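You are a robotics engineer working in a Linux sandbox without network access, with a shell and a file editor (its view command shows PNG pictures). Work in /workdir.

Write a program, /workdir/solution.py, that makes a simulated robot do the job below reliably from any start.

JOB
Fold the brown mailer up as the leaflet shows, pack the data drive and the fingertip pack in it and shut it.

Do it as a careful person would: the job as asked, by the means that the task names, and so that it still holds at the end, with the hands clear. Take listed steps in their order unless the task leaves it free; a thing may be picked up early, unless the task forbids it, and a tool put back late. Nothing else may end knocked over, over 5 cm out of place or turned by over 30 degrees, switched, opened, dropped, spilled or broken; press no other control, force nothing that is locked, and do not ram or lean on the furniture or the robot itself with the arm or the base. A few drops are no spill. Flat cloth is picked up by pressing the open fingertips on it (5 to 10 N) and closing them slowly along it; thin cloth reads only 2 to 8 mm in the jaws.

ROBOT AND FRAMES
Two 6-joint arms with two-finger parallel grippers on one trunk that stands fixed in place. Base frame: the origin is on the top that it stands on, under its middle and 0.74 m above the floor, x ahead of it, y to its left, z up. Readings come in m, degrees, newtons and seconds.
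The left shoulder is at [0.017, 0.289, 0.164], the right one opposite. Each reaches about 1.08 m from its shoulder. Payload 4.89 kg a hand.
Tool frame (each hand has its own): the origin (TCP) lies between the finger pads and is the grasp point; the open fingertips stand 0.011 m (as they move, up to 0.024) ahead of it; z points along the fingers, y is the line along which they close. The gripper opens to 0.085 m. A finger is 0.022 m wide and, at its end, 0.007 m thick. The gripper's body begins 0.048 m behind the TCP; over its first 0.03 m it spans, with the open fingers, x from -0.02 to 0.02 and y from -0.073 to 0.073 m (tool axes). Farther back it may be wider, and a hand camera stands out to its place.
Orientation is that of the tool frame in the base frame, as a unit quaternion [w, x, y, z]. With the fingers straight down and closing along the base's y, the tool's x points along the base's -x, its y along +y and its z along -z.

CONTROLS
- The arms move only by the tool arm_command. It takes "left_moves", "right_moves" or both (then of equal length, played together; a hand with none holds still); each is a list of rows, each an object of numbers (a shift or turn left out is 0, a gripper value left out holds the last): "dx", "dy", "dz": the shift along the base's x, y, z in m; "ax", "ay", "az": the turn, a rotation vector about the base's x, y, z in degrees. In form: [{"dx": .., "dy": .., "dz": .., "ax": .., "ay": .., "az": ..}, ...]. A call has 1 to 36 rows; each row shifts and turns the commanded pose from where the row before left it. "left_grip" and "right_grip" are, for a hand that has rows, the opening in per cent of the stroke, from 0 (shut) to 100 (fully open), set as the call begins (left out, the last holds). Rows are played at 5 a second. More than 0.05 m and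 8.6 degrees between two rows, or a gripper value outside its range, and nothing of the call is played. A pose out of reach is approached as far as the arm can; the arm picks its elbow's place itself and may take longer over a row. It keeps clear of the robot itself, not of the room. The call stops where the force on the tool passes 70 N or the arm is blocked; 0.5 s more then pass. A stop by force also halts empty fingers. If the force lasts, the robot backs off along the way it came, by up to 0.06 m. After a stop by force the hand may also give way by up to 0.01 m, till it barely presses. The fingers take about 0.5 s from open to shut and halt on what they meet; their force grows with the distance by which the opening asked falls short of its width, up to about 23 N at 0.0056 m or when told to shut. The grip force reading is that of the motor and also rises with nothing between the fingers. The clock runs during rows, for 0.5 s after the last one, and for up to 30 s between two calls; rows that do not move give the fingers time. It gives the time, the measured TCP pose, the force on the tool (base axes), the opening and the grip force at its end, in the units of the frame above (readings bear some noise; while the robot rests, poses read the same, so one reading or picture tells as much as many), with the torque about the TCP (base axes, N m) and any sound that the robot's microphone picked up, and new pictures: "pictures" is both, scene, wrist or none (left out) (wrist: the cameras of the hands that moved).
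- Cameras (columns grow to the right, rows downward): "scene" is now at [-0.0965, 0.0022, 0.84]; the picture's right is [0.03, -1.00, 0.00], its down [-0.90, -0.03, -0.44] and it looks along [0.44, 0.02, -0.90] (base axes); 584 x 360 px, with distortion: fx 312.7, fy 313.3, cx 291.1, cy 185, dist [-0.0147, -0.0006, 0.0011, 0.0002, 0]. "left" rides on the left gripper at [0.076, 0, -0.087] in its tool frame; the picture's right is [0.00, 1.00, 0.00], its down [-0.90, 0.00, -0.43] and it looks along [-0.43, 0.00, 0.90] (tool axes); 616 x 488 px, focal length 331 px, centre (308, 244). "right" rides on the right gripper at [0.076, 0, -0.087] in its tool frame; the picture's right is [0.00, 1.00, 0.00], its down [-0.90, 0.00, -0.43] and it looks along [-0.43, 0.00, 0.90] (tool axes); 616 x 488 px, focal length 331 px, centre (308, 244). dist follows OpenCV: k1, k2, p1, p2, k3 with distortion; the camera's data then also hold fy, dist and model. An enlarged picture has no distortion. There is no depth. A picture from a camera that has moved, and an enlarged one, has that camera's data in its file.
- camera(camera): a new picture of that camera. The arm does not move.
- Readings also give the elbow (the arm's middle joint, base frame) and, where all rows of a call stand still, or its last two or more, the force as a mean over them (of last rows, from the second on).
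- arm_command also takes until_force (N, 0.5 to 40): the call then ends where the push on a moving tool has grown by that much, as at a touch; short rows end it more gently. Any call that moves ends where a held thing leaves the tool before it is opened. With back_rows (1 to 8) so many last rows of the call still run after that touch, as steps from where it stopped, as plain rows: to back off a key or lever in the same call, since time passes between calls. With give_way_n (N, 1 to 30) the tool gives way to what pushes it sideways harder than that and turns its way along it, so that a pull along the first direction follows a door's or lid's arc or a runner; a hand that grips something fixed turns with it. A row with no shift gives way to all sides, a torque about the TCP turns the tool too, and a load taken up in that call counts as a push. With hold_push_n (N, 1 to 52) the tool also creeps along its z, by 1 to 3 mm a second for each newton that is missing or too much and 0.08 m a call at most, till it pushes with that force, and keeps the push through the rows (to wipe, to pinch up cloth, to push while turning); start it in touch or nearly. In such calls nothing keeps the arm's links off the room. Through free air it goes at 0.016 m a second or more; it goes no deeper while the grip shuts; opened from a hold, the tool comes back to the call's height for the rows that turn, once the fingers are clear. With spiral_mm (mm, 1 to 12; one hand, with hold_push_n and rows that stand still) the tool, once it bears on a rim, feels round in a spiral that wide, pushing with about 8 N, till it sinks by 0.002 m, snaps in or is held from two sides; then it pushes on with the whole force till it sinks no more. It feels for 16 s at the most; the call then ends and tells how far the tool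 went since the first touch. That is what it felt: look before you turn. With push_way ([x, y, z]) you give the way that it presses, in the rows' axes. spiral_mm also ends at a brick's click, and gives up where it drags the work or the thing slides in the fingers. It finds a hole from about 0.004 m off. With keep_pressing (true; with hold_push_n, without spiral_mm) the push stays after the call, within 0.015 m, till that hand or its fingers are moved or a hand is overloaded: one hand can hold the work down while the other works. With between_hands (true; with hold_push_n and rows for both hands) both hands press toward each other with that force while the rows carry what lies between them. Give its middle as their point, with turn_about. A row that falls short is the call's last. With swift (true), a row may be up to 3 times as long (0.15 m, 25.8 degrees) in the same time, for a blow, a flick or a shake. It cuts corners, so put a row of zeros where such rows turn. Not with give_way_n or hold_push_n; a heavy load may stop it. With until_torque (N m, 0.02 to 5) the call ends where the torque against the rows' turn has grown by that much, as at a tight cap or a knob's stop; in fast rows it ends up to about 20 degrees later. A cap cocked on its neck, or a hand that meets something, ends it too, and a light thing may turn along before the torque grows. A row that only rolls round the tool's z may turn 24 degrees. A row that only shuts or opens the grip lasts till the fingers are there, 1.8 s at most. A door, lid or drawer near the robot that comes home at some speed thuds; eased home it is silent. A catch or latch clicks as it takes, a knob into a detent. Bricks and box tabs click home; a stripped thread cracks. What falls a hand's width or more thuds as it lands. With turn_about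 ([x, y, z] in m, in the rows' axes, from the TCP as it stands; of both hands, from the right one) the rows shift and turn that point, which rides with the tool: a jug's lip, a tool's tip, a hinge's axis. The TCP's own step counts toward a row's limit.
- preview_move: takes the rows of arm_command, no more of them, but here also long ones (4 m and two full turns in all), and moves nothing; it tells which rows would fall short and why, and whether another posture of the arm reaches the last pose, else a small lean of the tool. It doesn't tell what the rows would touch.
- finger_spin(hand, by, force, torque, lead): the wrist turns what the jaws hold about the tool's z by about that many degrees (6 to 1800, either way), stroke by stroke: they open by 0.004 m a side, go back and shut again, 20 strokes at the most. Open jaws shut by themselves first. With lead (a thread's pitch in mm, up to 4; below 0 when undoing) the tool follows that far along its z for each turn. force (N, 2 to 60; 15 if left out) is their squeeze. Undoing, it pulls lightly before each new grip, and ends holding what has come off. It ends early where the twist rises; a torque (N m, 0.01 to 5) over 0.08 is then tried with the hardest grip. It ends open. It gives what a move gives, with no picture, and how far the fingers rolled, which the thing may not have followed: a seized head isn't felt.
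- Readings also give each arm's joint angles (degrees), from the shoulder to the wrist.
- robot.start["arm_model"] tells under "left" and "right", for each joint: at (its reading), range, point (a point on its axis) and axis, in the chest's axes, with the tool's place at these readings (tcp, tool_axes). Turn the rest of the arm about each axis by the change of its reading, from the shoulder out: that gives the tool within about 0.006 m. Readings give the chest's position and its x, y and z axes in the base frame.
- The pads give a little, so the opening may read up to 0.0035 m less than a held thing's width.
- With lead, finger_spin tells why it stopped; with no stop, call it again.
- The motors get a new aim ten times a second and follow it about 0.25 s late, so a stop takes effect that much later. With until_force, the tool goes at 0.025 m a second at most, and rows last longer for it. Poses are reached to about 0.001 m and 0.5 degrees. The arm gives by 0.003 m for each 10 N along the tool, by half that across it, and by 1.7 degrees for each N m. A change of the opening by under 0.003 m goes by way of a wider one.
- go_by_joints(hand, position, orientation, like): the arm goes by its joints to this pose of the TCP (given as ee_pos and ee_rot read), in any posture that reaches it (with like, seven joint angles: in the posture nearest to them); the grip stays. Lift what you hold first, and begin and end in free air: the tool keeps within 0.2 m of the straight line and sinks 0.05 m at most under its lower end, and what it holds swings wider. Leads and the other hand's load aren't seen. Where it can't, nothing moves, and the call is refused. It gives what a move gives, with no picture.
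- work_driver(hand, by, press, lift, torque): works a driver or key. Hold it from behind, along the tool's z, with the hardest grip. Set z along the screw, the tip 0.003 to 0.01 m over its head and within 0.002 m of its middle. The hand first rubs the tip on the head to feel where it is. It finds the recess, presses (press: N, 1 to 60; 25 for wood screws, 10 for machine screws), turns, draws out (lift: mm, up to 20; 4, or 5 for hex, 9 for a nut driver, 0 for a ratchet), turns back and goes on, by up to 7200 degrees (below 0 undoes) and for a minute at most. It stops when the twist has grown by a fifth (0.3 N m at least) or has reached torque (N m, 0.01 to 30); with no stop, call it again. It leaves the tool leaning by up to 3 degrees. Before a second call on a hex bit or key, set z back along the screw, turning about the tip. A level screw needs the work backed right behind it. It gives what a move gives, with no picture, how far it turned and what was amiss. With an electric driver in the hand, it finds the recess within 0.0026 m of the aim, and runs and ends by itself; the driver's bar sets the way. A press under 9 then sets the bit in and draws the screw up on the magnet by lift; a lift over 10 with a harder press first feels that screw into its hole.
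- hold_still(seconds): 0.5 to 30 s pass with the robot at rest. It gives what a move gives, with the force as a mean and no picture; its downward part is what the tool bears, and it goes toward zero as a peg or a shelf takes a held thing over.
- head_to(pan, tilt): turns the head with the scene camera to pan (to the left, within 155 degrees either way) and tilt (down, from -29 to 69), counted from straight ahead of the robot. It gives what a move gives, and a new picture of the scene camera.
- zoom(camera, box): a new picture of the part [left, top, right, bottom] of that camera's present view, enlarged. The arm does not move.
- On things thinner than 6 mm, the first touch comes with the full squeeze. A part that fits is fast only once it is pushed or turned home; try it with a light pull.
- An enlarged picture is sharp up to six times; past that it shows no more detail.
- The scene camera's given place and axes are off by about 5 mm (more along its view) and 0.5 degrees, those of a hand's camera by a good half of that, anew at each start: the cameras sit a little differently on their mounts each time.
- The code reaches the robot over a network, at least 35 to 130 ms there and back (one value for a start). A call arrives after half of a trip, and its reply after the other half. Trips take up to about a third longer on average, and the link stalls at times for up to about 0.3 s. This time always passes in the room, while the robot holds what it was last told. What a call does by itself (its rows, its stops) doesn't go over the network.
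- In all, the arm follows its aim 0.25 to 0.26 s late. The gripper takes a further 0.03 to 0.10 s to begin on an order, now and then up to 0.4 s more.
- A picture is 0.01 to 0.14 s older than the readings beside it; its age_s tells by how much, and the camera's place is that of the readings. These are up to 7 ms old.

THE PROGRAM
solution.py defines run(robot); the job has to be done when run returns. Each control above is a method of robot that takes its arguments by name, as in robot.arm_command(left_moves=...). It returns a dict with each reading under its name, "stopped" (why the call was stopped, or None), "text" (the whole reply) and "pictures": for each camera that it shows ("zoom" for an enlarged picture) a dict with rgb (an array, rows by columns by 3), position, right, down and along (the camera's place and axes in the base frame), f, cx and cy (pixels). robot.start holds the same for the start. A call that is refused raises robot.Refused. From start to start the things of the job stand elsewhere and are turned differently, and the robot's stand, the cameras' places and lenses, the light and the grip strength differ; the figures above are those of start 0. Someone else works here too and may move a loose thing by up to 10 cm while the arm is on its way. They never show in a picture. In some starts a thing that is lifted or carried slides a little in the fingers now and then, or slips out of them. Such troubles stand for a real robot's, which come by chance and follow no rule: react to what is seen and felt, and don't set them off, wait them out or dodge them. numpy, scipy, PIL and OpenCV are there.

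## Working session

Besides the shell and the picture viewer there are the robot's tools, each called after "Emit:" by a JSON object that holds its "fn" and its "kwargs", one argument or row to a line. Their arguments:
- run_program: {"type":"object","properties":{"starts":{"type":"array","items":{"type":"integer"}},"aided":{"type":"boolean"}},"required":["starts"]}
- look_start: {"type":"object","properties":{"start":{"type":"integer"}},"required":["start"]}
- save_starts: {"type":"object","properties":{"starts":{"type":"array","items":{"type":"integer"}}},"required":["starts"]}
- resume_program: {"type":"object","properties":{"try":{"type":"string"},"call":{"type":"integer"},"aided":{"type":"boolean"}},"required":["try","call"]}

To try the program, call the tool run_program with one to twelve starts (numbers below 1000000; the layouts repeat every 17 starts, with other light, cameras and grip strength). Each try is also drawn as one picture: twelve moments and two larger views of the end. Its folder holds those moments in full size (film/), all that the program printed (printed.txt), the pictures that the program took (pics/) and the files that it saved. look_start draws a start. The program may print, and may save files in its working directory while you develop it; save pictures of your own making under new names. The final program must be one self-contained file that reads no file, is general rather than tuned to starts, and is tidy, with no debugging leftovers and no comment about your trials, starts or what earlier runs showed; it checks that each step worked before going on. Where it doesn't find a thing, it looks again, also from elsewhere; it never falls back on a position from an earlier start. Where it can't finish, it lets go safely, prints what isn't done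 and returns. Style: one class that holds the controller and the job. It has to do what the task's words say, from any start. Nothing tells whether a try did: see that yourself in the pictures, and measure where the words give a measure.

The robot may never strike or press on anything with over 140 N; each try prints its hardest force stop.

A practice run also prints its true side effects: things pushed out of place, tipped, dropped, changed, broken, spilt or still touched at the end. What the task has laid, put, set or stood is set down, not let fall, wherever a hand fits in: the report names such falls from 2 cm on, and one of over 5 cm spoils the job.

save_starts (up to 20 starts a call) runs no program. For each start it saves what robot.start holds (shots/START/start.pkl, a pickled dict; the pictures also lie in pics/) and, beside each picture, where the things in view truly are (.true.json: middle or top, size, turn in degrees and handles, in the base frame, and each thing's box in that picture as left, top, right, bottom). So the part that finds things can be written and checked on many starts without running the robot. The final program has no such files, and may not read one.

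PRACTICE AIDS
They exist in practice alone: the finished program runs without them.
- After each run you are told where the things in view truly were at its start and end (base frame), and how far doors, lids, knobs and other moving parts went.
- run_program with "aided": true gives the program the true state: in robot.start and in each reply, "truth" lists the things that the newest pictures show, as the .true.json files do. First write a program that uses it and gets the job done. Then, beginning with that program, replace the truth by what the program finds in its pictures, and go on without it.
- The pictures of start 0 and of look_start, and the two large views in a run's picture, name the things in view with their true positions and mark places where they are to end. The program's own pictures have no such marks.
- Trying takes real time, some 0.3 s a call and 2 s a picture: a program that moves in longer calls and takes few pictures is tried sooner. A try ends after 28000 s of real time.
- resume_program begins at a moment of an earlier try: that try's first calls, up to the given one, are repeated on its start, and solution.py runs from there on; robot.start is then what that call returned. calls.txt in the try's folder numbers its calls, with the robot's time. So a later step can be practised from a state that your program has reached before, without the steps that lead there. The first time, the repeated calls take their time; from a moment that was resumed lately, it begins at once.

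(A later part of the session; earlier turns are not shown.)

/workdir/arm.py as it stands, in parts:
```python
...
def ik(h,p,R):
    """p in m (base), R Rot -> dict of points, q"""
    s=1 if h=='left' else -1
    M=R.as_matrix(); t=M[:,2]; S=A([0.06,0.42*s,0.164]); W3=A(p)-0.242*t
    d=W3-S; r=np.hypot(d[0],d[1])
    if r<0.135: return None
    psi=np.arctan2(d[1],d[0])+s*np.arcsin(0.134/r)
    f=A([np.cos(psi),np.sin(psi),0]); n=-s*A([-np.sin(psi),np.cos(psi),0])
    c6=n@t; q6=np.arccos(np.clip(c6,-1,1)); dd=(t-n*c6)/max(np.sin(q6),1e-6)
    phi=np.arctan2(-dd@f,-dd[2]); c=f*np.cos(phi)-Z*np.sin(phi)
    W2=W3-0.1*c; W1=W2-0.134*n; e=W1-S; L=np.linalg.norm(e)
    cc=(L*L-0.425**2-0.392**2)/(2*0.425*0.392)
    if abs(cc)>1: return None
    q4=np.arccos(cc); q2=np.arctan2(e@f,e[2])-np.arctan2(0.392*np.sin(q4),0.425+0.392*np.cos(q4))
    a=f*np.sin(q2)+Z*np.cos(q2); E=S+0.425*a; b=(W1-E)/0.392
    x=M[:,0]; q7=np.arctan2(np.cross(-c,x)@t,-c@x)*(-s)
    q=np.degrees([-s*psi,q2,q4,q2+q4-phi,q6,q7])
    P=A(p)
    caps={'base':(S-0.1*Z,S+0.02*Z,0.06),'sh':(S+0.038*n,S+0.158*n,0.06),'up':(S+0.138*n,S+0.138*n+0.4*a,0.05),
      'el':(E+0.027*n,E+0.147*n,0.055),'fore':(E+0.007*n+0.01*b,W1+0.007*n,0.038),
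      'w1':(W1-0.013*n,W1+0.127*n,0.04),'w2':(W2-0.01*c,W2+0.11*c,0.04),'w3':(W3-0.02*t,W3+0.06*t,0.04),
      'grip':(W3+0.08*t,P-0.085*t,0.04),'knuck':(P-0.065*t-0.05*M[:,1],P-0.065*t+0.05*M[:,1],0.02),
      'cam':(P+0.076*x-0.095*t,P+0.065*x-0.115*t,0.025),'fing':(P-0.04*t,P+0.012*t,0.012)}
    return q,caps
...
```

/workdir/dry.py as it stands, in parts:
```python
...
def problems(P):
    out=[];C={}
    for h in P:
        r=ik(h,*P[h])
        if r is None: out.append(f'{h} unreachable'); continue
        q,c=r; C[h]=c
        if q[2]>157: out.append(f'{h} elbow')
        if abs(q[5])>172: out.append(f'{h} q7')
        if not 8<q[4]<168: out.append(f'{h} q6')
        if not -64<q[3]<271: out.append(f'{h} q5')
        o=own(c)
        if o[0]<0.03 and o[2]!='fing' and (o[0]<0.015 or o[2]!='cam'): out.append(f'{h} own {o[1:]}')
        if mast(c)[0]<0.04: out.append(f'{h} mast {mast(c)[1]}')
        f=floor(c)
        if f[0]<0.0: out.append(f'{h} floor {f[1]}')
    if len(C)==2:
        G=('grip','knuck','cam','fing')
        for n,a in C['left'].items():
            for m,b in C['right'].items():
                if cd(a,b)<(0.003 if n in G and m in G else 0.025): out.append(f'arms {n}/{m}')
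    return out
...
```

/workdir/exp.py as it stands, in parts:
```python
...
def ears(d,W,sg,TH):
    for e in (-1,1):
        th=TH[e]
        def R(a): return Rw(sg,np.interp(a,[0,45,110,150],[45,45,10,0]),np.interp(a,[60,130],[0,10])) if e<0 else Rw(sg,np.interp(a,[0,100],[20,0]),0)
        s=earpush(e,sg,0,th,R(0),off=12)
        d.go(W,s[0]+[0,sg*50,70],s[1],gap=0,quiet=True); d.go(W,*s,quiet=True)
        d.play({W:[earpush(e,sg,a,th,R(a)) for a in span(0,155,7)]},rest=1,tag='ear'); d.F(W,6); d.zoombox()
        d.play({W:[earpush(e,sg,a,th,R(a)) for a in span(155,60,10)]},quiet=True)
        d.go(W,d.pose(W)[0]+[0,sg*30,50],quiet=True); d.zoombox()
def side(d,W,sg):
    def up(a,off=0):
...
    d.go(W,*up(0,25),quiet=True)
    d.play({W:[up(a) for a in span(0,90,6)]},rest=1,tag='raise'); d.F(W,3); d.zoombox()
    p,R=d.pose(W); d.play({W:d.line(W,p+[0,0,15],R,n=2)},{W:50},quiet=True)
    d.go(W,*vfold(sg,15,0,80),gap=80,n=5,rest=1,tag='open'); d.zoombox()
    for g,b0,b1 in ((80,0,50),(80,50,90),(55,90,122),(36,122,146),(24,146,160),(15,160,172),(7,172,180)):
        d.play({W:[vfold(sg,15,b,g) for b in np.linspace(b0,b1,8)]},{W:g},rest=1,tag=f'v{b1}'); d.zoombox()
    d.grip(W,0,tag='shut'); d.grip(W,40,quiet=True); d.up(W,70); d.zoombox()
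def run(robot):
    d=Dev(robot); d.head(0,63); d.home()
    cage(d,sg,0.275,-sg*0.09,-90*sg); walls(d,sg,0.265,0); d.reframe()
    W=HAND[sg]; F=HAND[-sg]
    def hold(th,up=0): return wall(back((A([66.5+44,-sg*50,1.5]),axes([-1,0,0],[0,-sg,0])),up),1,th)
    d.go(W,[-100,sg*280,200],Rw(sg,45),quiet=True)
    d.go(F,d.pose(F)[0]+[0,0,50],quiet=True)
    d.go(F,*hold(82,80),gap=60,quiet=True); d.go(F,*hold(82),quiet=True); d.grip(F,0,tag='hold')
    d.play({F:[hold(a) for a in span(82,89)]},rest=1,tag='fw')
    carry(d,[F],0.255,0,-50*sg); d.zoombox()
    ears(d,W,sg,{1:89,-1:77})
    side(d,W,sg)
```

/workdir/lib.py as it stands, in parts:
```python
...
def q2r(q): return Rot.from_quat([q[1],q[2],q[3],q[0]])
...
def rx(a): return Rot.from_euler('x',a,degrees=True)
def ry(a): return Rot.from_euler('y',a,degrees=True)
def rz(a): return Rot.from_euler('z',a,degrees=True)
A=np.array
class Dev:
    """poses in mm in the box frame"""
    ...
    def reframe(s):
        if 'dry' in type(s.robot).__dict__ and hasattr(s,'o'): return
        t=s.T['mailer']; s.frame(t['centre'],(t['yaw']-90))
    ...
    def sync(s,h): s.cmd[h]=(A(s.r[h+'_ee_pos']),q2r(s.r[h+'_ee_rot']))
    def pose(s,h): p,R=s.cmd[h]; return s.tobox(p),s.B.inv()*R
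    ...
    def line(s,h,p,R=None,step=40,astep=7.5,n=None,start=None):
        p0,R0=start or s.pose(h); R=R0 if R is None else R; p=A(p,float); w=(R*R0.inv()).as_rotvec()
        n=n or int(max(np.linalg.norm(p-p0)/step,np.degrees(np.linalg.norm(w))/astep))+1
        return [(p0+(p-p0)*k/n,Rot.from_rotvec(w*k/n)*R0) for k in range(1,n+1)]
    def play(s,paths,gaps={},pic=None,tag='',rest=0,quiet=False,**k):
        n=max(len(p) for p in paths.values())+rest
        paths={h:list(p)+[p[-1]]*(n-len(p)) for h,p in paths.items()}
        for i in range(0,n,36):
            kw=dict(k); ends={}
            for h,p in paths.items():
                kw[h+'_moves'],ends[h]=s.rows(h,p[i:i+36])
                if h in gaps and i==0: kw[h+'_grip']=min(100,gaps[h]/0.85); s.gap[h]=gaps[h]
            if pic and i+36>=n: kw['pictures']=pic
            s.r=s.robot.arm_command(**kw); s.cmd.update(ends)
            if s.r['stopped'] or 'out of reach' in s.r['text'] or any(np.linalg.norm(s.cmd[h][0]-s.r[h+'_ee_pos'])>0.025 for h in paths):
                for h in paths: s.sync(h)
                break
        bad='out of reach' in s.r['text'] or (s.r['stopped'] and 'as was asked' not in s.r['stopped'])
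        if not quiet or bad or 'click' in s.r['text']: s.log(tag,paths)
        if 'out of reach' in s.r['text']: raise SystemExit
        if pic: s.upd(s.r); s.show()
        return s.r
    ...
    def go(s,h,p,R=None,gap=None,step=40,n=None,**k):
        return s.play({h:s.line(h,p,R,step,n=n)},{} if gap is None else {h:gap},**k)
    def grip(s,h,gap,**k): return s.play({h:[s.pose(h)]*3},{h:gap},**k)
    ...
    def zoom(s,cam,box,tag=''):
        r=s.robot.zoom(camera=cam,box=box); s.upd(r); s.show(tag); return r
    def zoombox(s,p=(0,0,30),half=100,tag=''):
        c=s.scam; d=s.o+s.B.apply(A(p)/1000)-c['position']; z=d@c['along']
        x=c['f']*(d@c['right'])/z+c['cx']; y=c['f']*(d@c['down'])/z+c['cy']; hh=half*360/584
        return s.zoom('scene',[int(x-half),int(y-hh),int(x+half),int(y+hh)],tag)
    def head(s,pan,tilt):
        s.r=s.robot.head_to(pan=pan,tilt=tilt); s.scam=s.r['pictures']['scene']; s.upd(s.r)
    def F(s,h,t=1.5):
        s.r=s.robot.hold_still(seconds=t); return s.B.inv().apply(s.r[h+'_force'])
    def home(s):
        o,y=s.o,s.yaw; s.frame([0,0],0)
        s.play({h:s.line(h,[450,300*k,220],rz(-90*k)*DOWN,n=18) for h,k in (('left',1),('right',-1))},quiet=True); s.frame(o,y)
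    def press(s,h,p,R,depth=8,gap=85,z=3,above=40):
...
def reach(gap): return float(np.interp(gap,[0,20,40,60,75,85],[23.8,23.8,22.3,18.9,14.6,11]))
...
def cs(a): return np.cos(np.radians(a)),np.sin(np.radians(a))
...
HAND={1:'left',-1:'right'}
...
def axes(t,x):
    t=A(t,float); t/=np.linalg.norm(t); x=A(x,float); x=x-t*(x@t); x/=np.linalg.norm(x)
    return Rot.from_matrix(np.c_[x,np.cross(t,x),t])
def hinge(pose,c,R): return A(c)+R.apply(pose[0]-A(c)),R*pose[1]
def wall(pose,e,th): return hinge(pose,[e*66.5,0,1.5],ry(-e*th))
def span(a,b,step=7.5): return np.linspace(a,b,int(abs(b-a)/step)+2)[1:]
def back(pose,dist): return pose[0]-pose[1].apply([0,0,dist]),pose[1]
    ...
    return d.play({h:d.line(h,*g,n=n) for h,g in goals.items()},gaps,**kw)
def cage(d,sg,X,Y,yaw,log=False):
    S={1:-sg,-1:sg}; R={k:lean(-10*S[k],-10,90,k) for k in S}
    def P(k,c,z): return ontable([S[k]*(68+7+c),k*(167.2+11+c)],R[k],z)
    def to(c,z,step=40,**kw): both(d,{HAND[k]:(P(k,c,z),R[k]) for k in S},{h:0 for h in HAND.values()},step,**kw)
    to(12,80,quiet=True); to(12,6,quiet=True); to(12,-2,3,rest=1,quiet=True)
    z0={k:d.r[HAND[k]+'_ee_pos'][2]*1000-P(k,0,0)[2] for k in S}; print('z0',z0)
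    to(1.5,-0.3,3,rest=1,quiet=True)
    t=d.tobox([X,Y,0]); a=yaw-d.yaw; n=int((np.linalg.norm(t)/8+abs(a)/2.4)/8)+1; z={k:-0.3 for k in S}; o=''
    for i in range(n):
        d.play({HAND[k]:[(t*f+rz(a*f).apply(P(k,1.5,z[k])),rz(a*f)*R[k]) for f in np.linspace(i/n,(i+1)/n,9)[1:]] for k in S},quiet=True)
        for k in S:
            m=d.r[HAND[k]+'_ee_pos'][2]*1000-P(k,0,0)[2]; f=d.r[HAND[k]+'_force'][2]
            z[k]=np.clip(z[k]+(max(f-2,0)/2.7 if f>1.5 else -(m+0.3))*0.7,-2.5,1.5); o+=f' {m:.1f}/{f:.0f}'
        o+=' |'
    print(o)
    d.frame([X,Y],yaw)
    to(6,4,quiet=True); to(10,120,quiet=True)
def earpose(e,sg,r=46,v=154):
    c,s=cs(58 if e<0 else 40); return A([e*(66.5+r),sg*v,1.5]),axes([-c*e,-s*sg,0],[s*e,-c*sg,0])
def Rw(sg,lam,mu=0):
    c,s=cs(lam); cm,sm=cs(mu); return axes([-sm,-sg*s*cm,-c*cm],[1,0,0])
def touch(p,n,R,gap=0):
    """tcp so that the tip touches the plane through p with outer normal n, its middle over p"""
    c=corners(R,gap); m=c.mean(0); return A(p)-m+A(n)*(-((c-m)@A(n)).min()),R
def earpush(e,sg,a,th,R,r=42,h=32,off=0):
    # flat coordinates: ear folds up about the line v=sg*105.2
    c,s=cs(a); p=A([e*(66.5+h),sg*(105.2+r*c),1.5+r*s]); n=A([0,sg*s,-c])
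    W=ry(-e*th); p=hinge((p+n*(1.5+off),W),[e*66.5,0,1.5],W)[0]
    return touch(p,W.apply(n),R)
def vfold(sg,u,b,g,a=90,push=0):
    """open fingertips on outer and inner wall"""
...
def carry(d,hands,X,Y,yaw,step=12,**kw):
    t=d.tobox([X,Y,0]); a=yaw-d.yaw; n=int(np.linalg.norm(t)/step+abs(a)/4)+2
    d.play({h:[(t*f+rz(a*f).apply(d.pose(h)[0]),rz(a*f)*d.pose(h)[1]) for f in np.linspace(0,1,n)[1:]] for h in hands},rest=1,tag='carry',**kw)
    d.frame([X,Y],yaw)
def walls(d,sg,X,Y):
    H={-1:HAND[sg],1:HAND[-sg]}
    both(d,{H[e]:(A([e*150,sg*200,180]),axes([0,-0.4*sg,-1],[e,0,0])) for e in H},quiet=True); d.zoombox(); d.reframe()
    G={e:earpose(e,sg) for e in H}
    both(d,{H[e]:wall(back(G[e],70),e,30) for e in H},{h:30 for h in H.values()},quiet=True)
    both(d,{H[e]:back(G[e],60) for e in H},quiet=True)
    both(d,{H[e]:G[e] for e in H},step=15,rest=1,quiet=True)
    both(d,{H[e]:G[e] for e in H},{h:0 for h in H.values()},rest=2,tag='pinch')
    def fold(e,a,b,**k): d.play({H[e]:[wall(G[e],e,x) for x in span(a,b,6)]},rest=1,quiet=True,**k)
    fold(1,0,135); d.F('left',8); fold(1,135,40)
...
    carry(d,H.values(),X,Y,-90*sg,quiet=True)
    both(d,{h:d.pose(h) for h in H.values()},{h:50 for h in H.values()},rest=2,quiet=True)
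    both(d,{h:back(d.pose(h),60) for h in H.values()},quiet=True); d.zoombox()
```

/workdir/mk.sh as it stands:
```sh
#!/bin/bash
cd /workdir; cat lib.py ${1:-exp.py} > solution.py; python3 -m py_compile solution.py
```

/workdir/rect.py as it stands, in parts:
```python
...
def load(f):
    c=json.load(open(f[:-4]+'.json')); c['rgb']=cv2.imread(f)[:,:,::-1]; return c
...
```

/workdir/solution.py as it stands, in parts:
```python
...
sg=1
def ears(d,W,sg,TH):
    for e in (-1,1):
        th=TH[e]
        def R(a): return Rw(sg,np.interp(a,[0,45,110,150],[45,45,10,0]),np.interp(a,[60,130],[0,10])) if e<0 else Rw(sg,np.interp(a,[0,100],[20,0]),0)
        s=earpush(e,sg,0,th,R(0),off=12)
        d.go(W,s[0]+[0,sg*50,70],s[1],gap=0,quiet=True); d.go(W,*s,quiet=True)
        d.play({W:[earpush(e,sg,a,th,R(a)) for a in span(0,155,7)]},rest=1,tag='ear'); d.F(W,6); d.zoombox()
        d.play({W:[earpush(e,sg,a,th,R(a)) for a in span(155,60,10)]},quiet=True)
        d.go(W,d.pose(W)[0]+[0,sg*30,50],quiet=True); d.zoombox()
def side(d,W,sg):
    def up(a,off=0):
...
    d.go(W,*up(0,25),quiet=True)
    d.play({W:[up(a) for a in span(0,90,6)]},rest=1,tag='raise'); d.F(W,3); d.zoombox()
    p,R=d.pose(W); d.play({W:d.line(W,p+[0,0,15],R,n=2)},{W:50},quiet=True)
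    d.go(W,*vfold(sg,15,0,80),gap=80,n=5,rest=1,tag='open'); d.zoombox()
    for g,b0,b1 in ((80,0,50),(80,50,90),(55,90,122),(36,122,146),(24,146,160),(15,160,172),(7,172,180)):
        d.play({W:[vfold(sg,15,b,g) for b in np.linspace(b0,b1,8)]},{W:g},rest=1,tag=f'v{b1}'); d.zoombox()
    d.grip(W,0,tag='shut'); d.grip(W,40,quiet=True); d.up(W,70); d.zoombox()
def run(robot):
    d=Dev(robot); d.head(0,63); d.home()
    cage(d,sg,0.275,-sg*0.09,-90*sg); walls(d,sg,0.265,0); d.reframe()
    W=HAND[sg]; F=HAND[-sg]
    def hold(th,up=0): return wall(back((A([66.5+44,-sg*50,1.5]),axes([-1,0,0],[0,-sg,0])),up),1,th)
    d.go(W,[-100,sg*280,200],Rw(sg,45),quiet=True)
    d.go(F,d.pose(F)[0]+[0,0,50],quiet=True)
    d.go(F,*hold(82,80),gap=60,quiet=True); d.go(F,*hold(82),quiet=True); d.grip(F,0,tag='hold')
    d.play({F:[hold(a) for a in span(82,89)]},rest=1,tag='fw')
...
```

View /workdir/tmp/a.png

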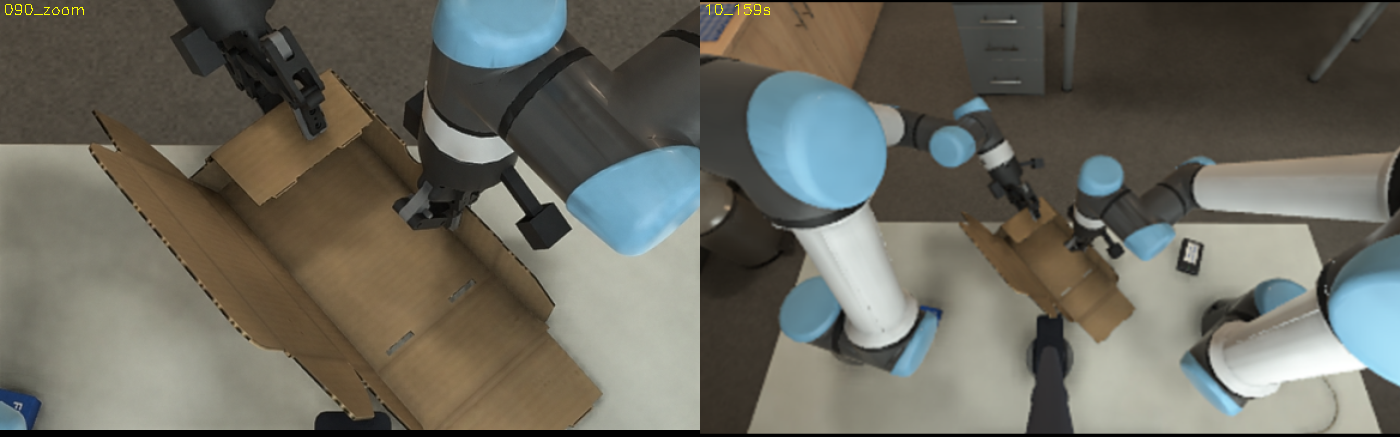

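```bash
cd /workdir
python3 - <<'E'
s=open('lib.py').read()
s=s.replace("""        d.play({HAND[k]:[(t*f+rz(a*f).apply(P(k,1.5,z[k])),rz(a*f)*R[k]) for f in np.linspace(i/n,(i+1)/n,9)[1:]] for k in S},quiet=True)
        for k in S:
""","""        def at(k,f):
            p=t*f+rz(a*f).apply(P(k,1.5,z[k])); x=(d.o+d.B.apply(t*f+rz(a*f).apply([S[k]*76,k*180,0]))/1000)[0]
            return p-[0,0,np.clip(((x-E)*1000-20)/4,0,5)],rz(a*f)*R[k]
        d.play({HAND[k]:[at(k,f) for f in np.linspace(i/n,(i+1)/n,9)[1:]] for k in S},quiet=True)
        for k in S:
            if d.r[HAND[k]+'_ee_pos'][0]>E: continue
""").replace("def cage(d,sg,X,Y,yaw,log=False)","def cage(d,sg,X,Y,yaw,E)").replace("; print('z0',z0)","").replace("    print(o)\n    d.frame","    d.frame")
s=s.replace("fold(1,135,40)","fold(1,135,20)").replace("fold(-1,0,135); d.F('left',8); fold(-1,135,80); fold(1,40,75)","fold(-1,0,150); d.F('left',8); d.zoombox(); fold(-1,150,88); fold(1,20,75)")
open('lib.py','w').write(s)
s=open('exp.py').read()
s=s.replace("-90*sg); walls","-90*sg,0.338); walls").replace("-1:77}","-1:86}")
s=s.replace("rest=1,tag='ear'); d.F(W,6); d.zoombox()","rest=1,quiet=True); d.F(W,6)")
s=s.replace("rest=1,tag='raise'); d.F(W,3); d.zoombox()","rest=1,quiet=True); d.F(W,3)").replace("tag='open'); d.zoombox()","quiet=True)")
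s=s.replace("rest=1,tag=f'v{b1}'); d.zoombox()","rest=1,tag=f'v{b1}',until_force=25); d.zoombox()")
open('exp.py','w').write(s)
s=open('arm.py').read()
s=s.replace("'cam':(P+0.076*x-0.095*t,P+0.065*x-0.115*t,0.025),","'cam':(P+0.08*x-0.095*t,P+0.04*x-0.11*t,0.018),'box':(P-0.045*x-0.09*t,P-0.045*x-0.11*t,0.022),")
open('arm.py','w').write(s)
s=open('dry.py').read()
s=s.replace("G=('grip','knuck','cam','fing')","G=('grip','knuck','cam','fing','box')")
open('dry.py','w').write(s)
E
./mk.sh; python3 dry.py 11
```

```text
start 11 calls 81 bad 1call 51 line [32, 8] ['arms knuck/box'] {'left': array([334.,  19.,  58.]), 'right': array([260., -84.,  45.])}
```

Emit:
{"fn": "run_program", "kwargs": {
  "starts": [11],
  "aided": true
}}

```text
start 11: the program crashed; ended at 163 s after 69 calls; force stops 0; side effects: lab mailer front is still touched; lab mailer right side is still touched; lab mailer right inner is still touched; picture: runs/023_start11/film.png
truly, at the start (base frame, m): brown mailer middle [0.17, -0.001, 0.002], turned 79.0 degrees; data drive middle [0.241, -0.348, 0.008], turned 160.0 degrees; brown mailer inside top [0.166, 0.0, 0.003], turned 79.0 degrees; fingertip pack middle [0.04, 0.245, 0.01], turned 109.0 degrees
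truly, at the end (base frame, m): brown mailer middle [0.252, 0.002, 0.002], turned 40.0 degrees; data drive middle [0.241, -0.348, 0.008], turned 160.0 degrees; brown mailer inside top [0.25, 0.005, 0.003], turned 40.0 degrees; fingertip pack middle [0.073, 0.282, 0.01], turned 168.0 degrees; brown mailer right wall top middle [0.336, 0.072, 0.068], turned to 16.2 degrees (shut 90.0, open 0.0); brown mailer right inner wall middle [0.311, 0.052, 0.07], turned to 76.9 degrees (shut 90.0, open 0.0); brown mailer right outer wall middle [0.336, 0.072, 0.033], turned to 88.4 degrees (shut 90.0, open 0.0); brown mailer right front ear middle [0.356, 0.041, 0.032], turned to 92.1 degrees (shut 90.0, open 0.0); brown mailer front wall middle [0.296, -0.05, 0.033], turned to 88.9 degrees (shut 90.0, open 0.0); brown mailer right back ear middle [0.3, 0.108, 0.041], turned to 88.9 degrees (shut 90.0, open 0.0); brown mailer left front ear middle [0.194, -0.137, 0.032], turned to -0.1 degrees (shut 90.0, open 0.0); brown mailer left outer wall middle [0.146, -0.089, 0.002], turned to 0.4 degrees (shut 90.0, open 0.0); brown mailer right lid wing middle [0.273, 0.144, 0.13], turned to 61.0 degrees (shut 90.0, open 0.0); brown mailer back wall middle [0.202, 0.061, 0.031], turned to 68.4 degrees (shut 90.0, open 0.0); brown mailer left wall top middle [0.119, -0.112, 0.002], turned to -0.2 degrees (shut 90.0, open 0.0); brown mailer left back ear middle [0.099, -0.027, 0.029], turned to -0.9 degrees (shut 90.0, open 0.0)
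truly, parts that move: brown mailer right front ear turns from 90 (shut) to 0 (open) degrees: -0 at the start, -1.7 to 156.5 on the way, 92.1 at the end; brown mailer right inner wall turns from 90 (shut) to 0 (open) degrees: 0 at the start, 0 to 77.1 on the way, 76.9 at the end; brown mailer left front ear turns from 90 (shut) to 0 (open) degrees: -0 at the start, -0.1 to 0.2 on the way, -0.1 at the end; brown mailer right wall top turns from 90 (shut) to 0 (open) degrees: 0 at the start, -0.1 to 33.7 on the way, 16.2 at the end; brown mailer right outer wall turns from 90 (shut) to 0 (open) degrees: 0 at the start, -3.5 to 90.6 on the way, 88.4 at the end; brown mailer left inner wall turns from 90 (shut) to 0 (open) degrees: 0 at the start, -0.3 to 0 on the way, -0.3 at the end; brown mailer front wall turns from 90 (shut) to 0 (open) degrees: 0 at the start, -0.3 to 134.4 on the way, 88.9 at the end; brown mailer left wall top turns from 90 (shut) to 0 (open) degrees: 0 at the start, -0.2 to 0.1 on the way, -0.2 at the end
   T  [box [-2. -4.  2.] yaw 1 tilt 0] ROW=-2
42s pinch: L[-114.   152.8   -0.5] err[-1.5 -1.2 -2. ] F[-0.8  0.7  2.3] g3.4 R[111.6 152.6   0.8] err[-0.9 -1.4 -0.7] F[-0.3 -0.5 -0.2] g2.9 
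   T  BW=142 FW=24 [box [ 1. -1. 13.] yaw -1 tilt 8] RBE=-6 RFE=9 ROW=-2
   T  BW=81 FW=56 [box [-0. -2.  2.] yaw 1 tilt 0] ROW=-2
97s hold: R[ 70.4 -50.3  48.6] err[-2.2 -0.3  3.5] F[-0.7 -0.3 12.9] g2.7 
98s fw: R[ 65.  -50.5  49. ] err[-2.2 -0.5  3.5] F[-1.2  0.2  7.5] g2.7 
101s carry: R[81.6 -5.4 49.1] err[-2.  -0.9  3.6] F[ 2.8 -3.2 14.8] g3.1 
   T  BW=76 FW=89 [box [-1.5  1.3  2. ] yaw -1 tilt 0]
   T  BW=68 FW=89 [box [-3.6  0.4  2. ] yaw 1 tilt 0] RBE=83 RLW=61
   T  BW=68 FW=89 [box [-2.9  1.2  2. ] yaw 0 tilt 0] RBE=83 RFE=92 RLW=61
158s v50: L[ 13.1 103.9  66.2] err[-1.9 -0.3 -0.5] F[1.9 2.9 0.7] g80.9 
   T  BW=68 FW=89 [box [-3.5 -1.   2. ] yaw 1 tilt 0] RBE=96 RFE=94 RIW=13 RLW=61 ROW=90 RWT=34
160s v90: L[13.3 91.3 52.9] err[-1.7  1.   1.1] F[-2.1  2.9  8.5] g82.4 
   T  BW=68 FW=89 [box [-2.1 -0.9  2. ] yaw 0 tilt 0] RBE=93 RFE=97 RIW=76 RLW=61 ROW=91 RWT=15
162s v122: L[ 12.9 103.1  65.4] F[0.7 0.5 3.7] g55.5 stopped in row 3 (left hand): the held thing left the tool; the commanded pose is now the measured one
   T  BW=68 FW=89 [box [-2.8 -0.2  2. ] yaw 0 tilt 0] RBE=89 RFE=92 RIW=77 RLW=61 ROW=88 RWT=16
Traceback (most recent call last):
  File "solution.py", line 217, in run
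    side(d,W,sg)
    ~~~~^^^^^^^^
  File "solution.py", line 204, in side
    d.play({W:[vfold(sg,15,b,g) for b in np.linspace(b0,b1,8)]},{W:g},rest=1,tag=f'v{b1}',until_force=25); d.zoombox()
    ~~~~~~^^^^^^^^^^^^^^^^^^^^^^^^^^^^^^^^^^^^^^^^^^^^^^^^^^^^^^^^^^^^^^^^^^^^^^^^^^^^^^^^^^^^^^^^^^^^^^^
  File "solution.py", line 60, in play
    s.r=s.robot.arm_command(**kw); s.cmd.update(ends)
        ~~~~~~~~~~~~~~~~~~~^^^^^^
Refused: row 1 steps farther than a row can; nothing moved
```

```bash
cd /workdir; cp exp.py exp_side1.py
cat > exp.py <<'E'
import pickle
def run(robot):
    d=Dev(robot,[0,0],0); d.head(0,63); d.home()
    c=d.scam; out=[]
    P=(c['position']+0.5*A(c['along']))*1000+[120,-70,0]
    v=P-c['position']*1000; v/=np.linalg.norm(v); t=A([0,-1,0.]); t-=v*(t@v)
    for x,g in ((np.cross(v,t),0),(-v,0),(-v,85)):
        R=axes(t,x); d.go('left',P,R,gap=g,rest=2,quiet=True)
        cc=dict(c); q=P/1000-R.apply([0,0,.07])-c['position']; z=q@c['along']
        X=c['f']*(q@c['right'])/z+c['cx']; Y=c['f']*(q@c['down'])/z+c['cy']
        r=robot.zoom(camera='scene',box=[int(X-120),int(Y-74),int(X+120),int(Y+74)])
        out.append((r['pictures']['zoom'],d.r['left_ee_pos'],d.r['left_ee_rot']))
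    pickle.dump(out,open('g.pkl','wb')); d.head(150,-20)
E
./mk.sh; python3 dry.py 4
```

```text
call 3 line [8] ['left unreachable'] {'left': array([162.,  81., 375.]), 'right': array([ 450., -300.,  220.])}
Traceback (most recent call last):
  File "/workdir/dry.py", line 64, in <module>
    with contextlib.redirect_stdout(io.StringIO()): runpy.run_path('solution.py')['run'](f)
                                                    ~~~~~~~~~~~~~~~~~~~~~~~~~~~~~~~~~~~~^^^
  File "solution.py", line 196, in run
    out.append((r['pictures']['zoom'],d.r['left_ee_pos'],d.r['left_ee_rot']))
                ~~~~~~~~~~~~~^^^^^^^^
KeyError: 'zoom'
```

```bash
cd /workdir; sed -i "s/P=(c\['position'\].*/P=A([330.,-30,380])/" exp.py; sed -i "s/d.home()/d.home(); d.go('right',[450,-500,220],quiet=True)/" exp.py; ./mk.sh; python3 dry.py 4 2>&1 | grep call
```

```text
call 4 line [8] ['left q6'] {'left': array([330., -30., 380.]), 'right': array([ 450., -500.,  220.])}
Traceback (most recent call last):
```

Emit:
{"fn": "run_program", "kwargs": {
  "starts": [11],
  "aided": true
}}

```text
start 11: the program ran to its end; ended at 21 s after 10 calls; force stops 0; side effects: none; picture: runs/024_start11/film.png
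truly, at the start (base frame, m): brown mailer middle [0.17, -0.001, 0.002], turned 79.0 degrees; data drive middle [0.241, -0.348, 0.008], turned 160.0 degrees; brown mailer inside top [0.166, 0.0, 0.003], turned 79.0 degrees; fingertip pack middle [0.04, 0.245, 0.01], turned 109.0 degrees
truly, at the end (base frame, m): brown mailer middle [0.17, -0.001, 0.002], turned 79.0 degrees; data drive middle [0.241, -0.348, 0.008], turned 160.0 degrees; brown mailer front wall middle [0.266, -0.02, 0.002], turned to 0.0 degrees (shut 90.0, open 0.0); brown mailer left front ear middle [0.239, -0.152, 0.002], turned to -0.0 degrees (shut 90.0, open 0.0)
truly, parts that move: brown mailer right front ear turns from 90 (shut) to 0 (open) degrees: -0 at the start, -0 to -0 on the way, -0 at the end; brown mailer right inner wall turns from 90 (shut) to 0 (open) degrees: 0 at the start, 0 to 0 on the way, 0 at the end; brown mailer left front ear turns from 90 (shut) to 0 (open) degrees: -0 at the start, -0 to -0 on the way, -0 at the end; brown mailer right wall top turns from 90 (shut) to 0 (open) degrees: 0 at the start, 0 to 0 on the way, 0 at the end; brown mailer right outer wall turns from 90 (shut) to 0 (open) degrees: 0 at the start, 0 to 0 on the way, 0 at the end; brown mailer left inner wall turns from 90 (shut) to 0 (open) degrees: 0 at the start, 0 to 0 on the way, 0 at the end; brown mailer front wall turns from 90 (shut) to 0 (open) degrees: 0 at the start, 0 to 0 on the way, 0 at the end; brown mailer left wall top turns from 90 (shut) to 0 (open) degrees: 0 at the start, 0 to 0 on the way, 0 at the end
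```

```bash
cd /workdir; cat > tmp/g.py <<'E'
import pickle,cv2,sys,glob,numpy as np
sys.path.insert(0,'.')
from lib import *
o=[]
for i,(c,p,q) in enumerate(pickle.load(open(sorted(glob.glob('runs/*/g.pkl'))[-1],'rb'))):
    R=q2r(q); s=2.2; zz,aa=np.meshgrid(np.arange(-170*s,35*s)/s,np.arange(-100*s,100*s)/s)
    P=np.zeros(zz.shape+(3,)); P[...,2]=zz; P[...,0 if i==0 else 1]=aa
    W=R.apply(P.reshape(-1,3)/1000)+p-A(c['position']); z=W@c['along']
    x=(c['f']*(W@c['right'])/z+c['cx']).reshape(zz.shape); y=(c['f']*(W@c['down'])/z+c['cy']).reshape(zz.shape)
    im=cv2.remap(c['rgb'][...,::-1].copy(),x.astype('f4'),y.astype('f4'),cv2.INTER_CUBIC); im=(255*(im/255)**0.55).astype('uint8')
    for t in range(-160,40,20):
        for a in range(-100,100,20): cv2.circle(im,(int((t+170)*s),int((a+100)*s)),1,(0,0,255),-1)
        cv2.putText(im,str(t),(int((t+170)*s)-12,12),0,0.35,(0,255,255))
    for a in range(-80,100,20): cv2.putText(im,str(a),(0,int((a+100)*s)+4),0,0.35,(0,255,255))
    o.append(im)
cv2.imwrite('tmp/a.png',np.hstack(o))
E
python3 tmp/g.py
```

```text
(no output)
```

View /workdir/tmp/a.png

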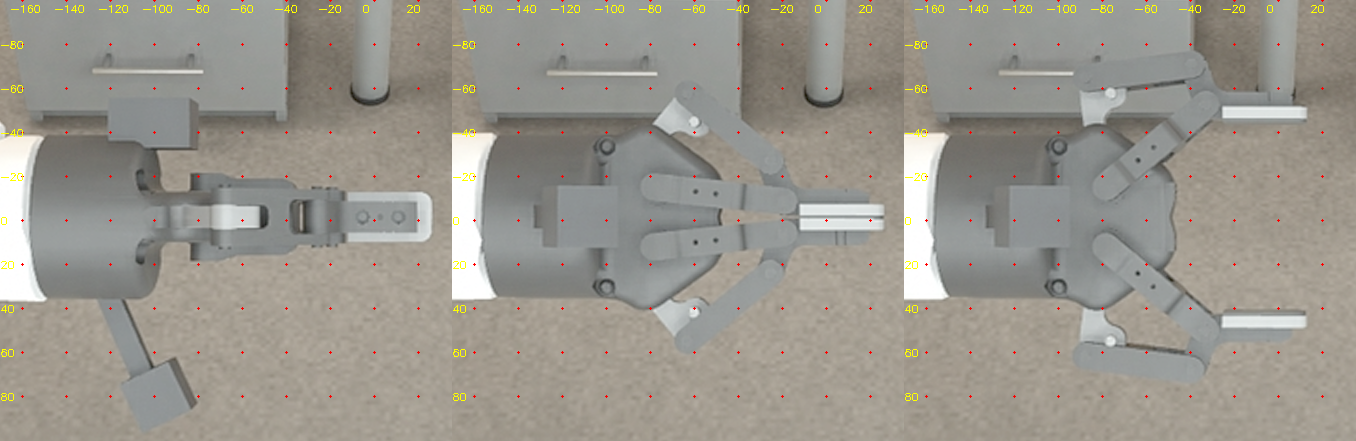

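```bash
cd /workdir
cat > geo.py <<'E'
import numpy as np, cv2
from lib import *
def panels(a):
    """a: dict of angles FW BW lid tuck E(e,s) O T I W (s) -> name: (R, t, polygon) ; world = R*flat + t"""
    g=lambda k:a.get(k,0); out={}
    def add(n,par,c,R,poly):
        if par is None: out[n]=(Rot.identity(),np.zeros(3),A(poly,float)); return
        Rp,tp,_=out[par]; c=A([c[0],c[1],1.5]); out[n]=(Rp*R,Rp.apply(c-R.apply(c))+tp,A(poly,float))
    rect=lambda u0,u1,v0,v1:[(u0,v0),(u1,v0),(u1,v1),(u0,v1)]
    add('base',None,0,0,rect(-66.5,66.5,-108,108))
    add('FW','base',(66.5,0),ry(-g('FW')),rect(66.5,129,-105.2,105.2))
    add('BW','base',(-66.5,0),ry(g('BW')),rect(-129.7,-66.5,-105.2,105.2))
    add('lid','BW',(-129.7,0),ry(g('lid')),rect(-260.3,-129.7,-97.2,97.2))
    add('tuck','lid',(-260.3,0),ry(g('tuck')),[(-260.3,-91.3),(-260.3,91.3),(-300,91.3),(-312,85),(-317.3,72),(-317.3,-72),(-312,-85),(-300,-91.3)])
    for s in (1,-1):
        for e,w in ((1,'FW'),(-1,'BW')):
            add(('E',e,s),w,(0,s*105.2),rx(s*g(('E',e,s))),[(e*69.5,s*105.2),(e*127.5,s*105.2),(e*125.5,s*142.5),(e*112,s*167.2),(e*69.5,s*167.2)])
        add(('O',s),'base',(0,s*108),rx(s*g(('O',s))),rect(-68,68,s*108,s*171.3))
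        add(('T',s),('O',s),(0,s*171.3),rx(s*g(('T',s))),rect(-64,64,s*171.3,s*178))
        add(('I',s),('T',s),(0,s*178),rx(s*g(('I',s))),[(-63.5,s*178),(63.5,s*178),(61,s*241),(-61,s*241)])
        add(('W',s),'lid',(0,s*97.2),rx(s*g(('W',s))),[(-132.5,s*97.2),(-140,s*120),(-160,s*141),(-188,s*151.3),(-234.5,s*151.3),(-253.5,s*97.2)])
    return out
def box(x,y,z,st=6):
    g=[np.linspace(a,b,max(2,int(abs(b-a)/st)+1)) for a,b in (x,y,z)]
    return np.stack(np.meshgrid(*g),-1).reshape(-1,3)
def grip_points(gap):
    L=reach(gap); h=gap/2; f=gap/85; P={}
    P['tip']=np.vstack([box((-11,11),(s*h,s*(h+7)),(L-37,L)) for s in (1,-1)])
    P['back']=np.vstack([box((-7,7),(s*(h+7),s*(h+13)),(L-37,L-6)) for s in (1,-1)])
    a=A([h+13,L-38]); b=A([h+32-2*f,L-46]); c=A([61+5*f,-63-22*f]); e=A([42,-83]); i=A([12,-60])
    li=[]
    for p,q,w in ((a,b,14),(b,c,14),(c,e,12),(A([h+3,L-38]),i,18)):
        for t in np.linspace(0,1,8):
            y,z=p+(q-p)*t; li+=[(x,s*y,z) for s in (1,-1) for x in (-w,0,w)]
    P['link']=np.vstack([li,box((-18,18),(-18,18),(-60,-48))])
    P['body']=A([(37*np.cos(t),38*np.sin(t),z) for t in np.linspace(0,6.28,20) for z in range(-260,-90,8)])
    P['box']=box((-54,-31),(-20,20),(-120,-81)); P['cam']=np.vstack([box((63,97),(-14,14),(-115,-82)),box((37,63),(-5,5),(-122,-108))])
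    return P
def dist(pts,pan):
    R,t,poly=pan; q=R.inv().apply(pts-t); n=np.abs(q[:,2]-1.5)
    a=poly; b=np.roll(poly,-1,0); d=b-a; w=q[:,None,:2]-a; s=np.clip((w*d).sum(-1)/(d*d).sum(-1),0,1)
    e=np.linalg.norm(w-s[...,None]*d,axis=-1).min(1); cr=d[:,0]*w[...,1]-d[:,1]*w[...,0]
    e[(cr>=0).all(1)|(cr<=0).all(1)]=0
    return np.hypot(e,np.maximum(n-1.5,0)).min()
def chk(name,seq,ok=(),lim=10,table=None):
    """seq: (label,pose,gap,angles)"""
    worst={}
    for lab,(p,R),gap,ang in seq:
        pa=panels(ang)
        for part,pts in grip_points(gap).items():
            w=R.apply(pts)+p
            for n,pn in pa.items():
                if part in('tip','back') and n in ok: continue
                dd=dist(w,pn)
                if dd<worst.get((part,n),(lim,))[0]: worst[part,n]=(dd,lab)
            if table is not None:
                on=table(w)
                if on.any() and w[on,2].min()<worst.get((part,'table'),(lim,))[0]: worst[part,'table']=(w[on,2].min(),lab)
    print(name,' '.join(f'{k[0]}/{k[1]}:{v[0]:.0f}@{v[1]:.0f}' for k,v in worst.items()).replace("'",'').replace(', ',','))
E
cat >> lib.py <<'E'
def Rear(e,sg,a):
    if e<0: return Rw(sg,np.interp(a,[40,130],[55,15]),np.interp(a,[15,75],[0,27]))
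    return Rw(sg,np.interp(a,[0,100],[25,0]),np.interp(a,[90,150],[0,-4]))
def bwpush(sg,th,off=0):
    W=ry(th); p=hinge((A([-66.5-50,sg*40,-off]),W),[-66.5,0,1.5],W)[0]
    c,s=cs(np.interp(th,[68,135],[58,0])); az=rz(-sg*25)
    return touch(p,W.apply([0,0,-1]),az*axes([s,0,-c],[-1,0,0]))
E
cat > tmp/c.py <<'E'
import sys; sys.path.insert(0,'.')
from geo import *
for bw in (80,92,100):
  for e in (-1,1):
    chk(f'ear{e} bw{bw}',[(a,earpush(e,1,a,92 if e<0 else 89,Rear(e,1,a)),0,{'BW':bw,'FW':89,('E',e,1):a,('E',-1,1):a if e<0 else 90}) for a in range(-35 if e<0 else 0,156,5)],ok=[('E',e,1)])
chk('bw',[(a,bwpush(1,a),0,{'BW':a,'FW':40}) for a in range(68,160,5)],ok=['BW'],table=lambda w:w[:,1]<60)
chk('F',[(a,wall(earpose(1,1),1,40),3,{'BW':a,'FW':40}) for a in range(68,165,5)],ok=[('E',1,1)])
chk('v',[(b,vfold(1,15,b,g),g,{'BW':92,'FW':89,('O',1):90,('T',1):b/2,('I',1):b/2,('E',1,1):90,('E',-1,1):90}) for g,b0,b1 in ((80,0,90),(55,90,122),(36,122,146),(24,146,160),(15,160,172),(10,172,180)) for b in np.linspace(b0,b1,5)],ok=[('O',1),('I',1),('T',1),('E',1,1),('E',-1,1)])
E
python3 tmp/c.py
```

```text
ear-1 bw80 
ear1 bw80 
ear-1 bw92 
ear1 bw92 
ear-1 bw100 box/lid:2@155 box/(W,1):3@155
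ear1 bw100 box/(W,1):0@115 box/lid:0@115 body/tuck:2@130
bw tip/lid:1@158 back/lid:5@118
F link/(E,1,1):9@68 tip/(W,1):9@163 back/(W,1):4@163
v tip/base:9@90 link/(O,1):3@172 link/(I,1):3@172 link/(E,1,1):6@172 link/(T,1):5@172
```

```bash
cd /workdir; python3 - <<'E'
s=open('lib.py').read()
s=s.replace("""        paths={h:list(p)+[p[-1]]*(n-len(p)) for h,p in paths.items()}
""","""        paths={h:list(p)+[p[-1]]*(n-len(p)) for h,p in paths.items()}
        m=max(len(s.line(h,*p[0],45,8.2)) for h,p in paths.items())
        if m>1: paths={h:s.line(h,*p[0],n=m)+p[1:] for h,p in paths.items()}; n+=m-1
""")
s=s.replace("""            if s.r['stopped'] or 'out of reach'""","""            if s.r['stopped'] and 'left the tool' in s.r['stopped']:
                j=i+int(s.r['text'].split('stopped in row ')[1].split()[0])-1; print('   (left the tool)')
                for h in paths: s.sync(h)
                return s.play({h:p[j:] for h,p in paths.items()},{},pic,tag,0,quiet,**k)
            if s.r['stopped'] or 'out of reach'""")
a=s.index("    fold(1,0,135)"); b=s.index("def Rear")
s=s[:a]+'''    B,F=H[-1],H[1]
    fold(1,0,135); d.F(F,6); fold(1,135,40)
    fold(-1,0,135); d.F(F,5); fold(-1,135,76)
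    carry(d,H.values(),X,Y,-90*sg,quiet=True)
    d.grip(B,50,quiet=True); d.go(B,*back(d.pose(B),70),quiet=True)
    p,R=bwpush(sg,68,12); d.go(B,p+[-30,sg*150,30],R,gap=0,quiet=True); d.go(B,p,R,quiet=True)
    d.play({B:[bwpush(sg,a) for a in span(68,158,5)]},rest=1,tag='bw'); d.F(F,8); d.zoombox()
    d.play({B:[bwpush(sg,a) for a in span(158,78,5)]},quiet=True); d.go(B,d.pose(B)[0]+[-20,sg*190,60],quiet=True)
    fold(1,40,75); d.grip(F,50,quiet=True); d.go(F,*back(d.pose(F),70),quiet=True); d.zoombox()
'''+s[b:]
s+='''def ears(d,W,sg,TH):
    for e in (-1,1):
        th=TH[e]; a0=-25 if e<0 else -5
        s=earpush(e,sg,a0,th,Rear(e,sg,a0),off=8)
        d.go(W,s[0]+[0,sg*80,60],s[1],gap=0,quiet=True); d.go(W,*s,quiet=True)
        d.play({W:[earpush(e,sg,a,th,Rear(e,sg,a)) for a in span(a0,153,7)]},rest=1,quiet=True); d.F(W,6)
        d.play({W:[earpush(e,sg,a,th,Rear(e,sg,a)) for a in span(153,65,10)]},quiet=True)
        d.go(W,d.pose(W)[0]+[0,sg*50,50],quiet=True)
    d.zoombox()
def side(d,W,sg):
    def up(a,off=0):
        c,s=cs(a); n=A([0,sg*s,-c]); return touch(A([30,sg*(108+40*c),1.5+40*s])+n*(1.5+off),n,Rw(sg,np.interp(a,[0,60],[100,90])))
    d.go(W,[30,sg*290,60],Rw(sg,70),quiet=True); d.go(W,[30,sg*285,-50],Rw(sg,100),quiet=True)
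    d.go(W,*up(0,25),quiet=True)
    d.play({W:[up(a) for a in span(0,90,6)]},rest=1,quiet=True); d.F(W,3)
    p,R=d.pose(W); d.play({W:d.line(W,p+[0,0,15],R,n=2)},{W:50},quiet=True)
    d.go(W,*vfold(sg,15,0,80),gap=80,n=5,rest=1,quiet=True)
def roll(d,W,sg):
    for g,b0,b1 in ((80,0,50),(80,50,90),(55,90,122),(36,122,146),(24,146,160),(15,160,172),(7,172,180)):
        d.play({W:[vfold(sg,15,b,g) for b in np.linspace(b0,b1,8)]},{W:g},rest=1,tag=f'v{b1}',until_force=25); d.zoombox()
        if d.r['stopped']: return
    d.grip(W,0,tag='shut'); d.grip(W,40,quiet=True); d.up(W,70); d.zoombox()
def holdfw(d,F,sg):
    def hold(th,up=0): return wall(back((A([66.5+46,-sg*62,1.5]),axes([-1,0,0],[0,-sg,0])),up),1,th)
    d.go(F,d.pose(F)[0]+[0,0,50],quiet=True)
    d.go(F,*hold(80,80),gap=60,quiet=True); d.go(F,*hold(80),quiet=True); d.grip(F,0,quiet=True)
    d.play({F:[hold(a) for a in span(80,89)]},rest=1,tag='fw')
'''
open('lib.py','w').write(s)
E
cat > exp.py <<'E'
sg=1
def run(robot):
    d=Dev(robot); d.head(0,63); d.home()
    cage(d,sg,0.275,-sg*0.09,-90*sg,0.338); walls(d,sg,0.265,-sg*0.03); d.reframe()
    W=HAND[sg]; F=HAND[-sg]
    holdfw(d,F,sg)
    carry(d,[F],0.255,0,-50*sg,quiet=True); d.zoombox()
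    ears(d,W,sg,{1:89,-1:90})
    side(d,W,sg); roll(d,W,sg)
E
./mk.sh; python3 dry.py 11
```

```text
start 11 calls 87 bad 1call 49 line [8] ['left q7'] {'left': array([368., 230., 107.]), 'right': array([251., -91.,  47.])}
```

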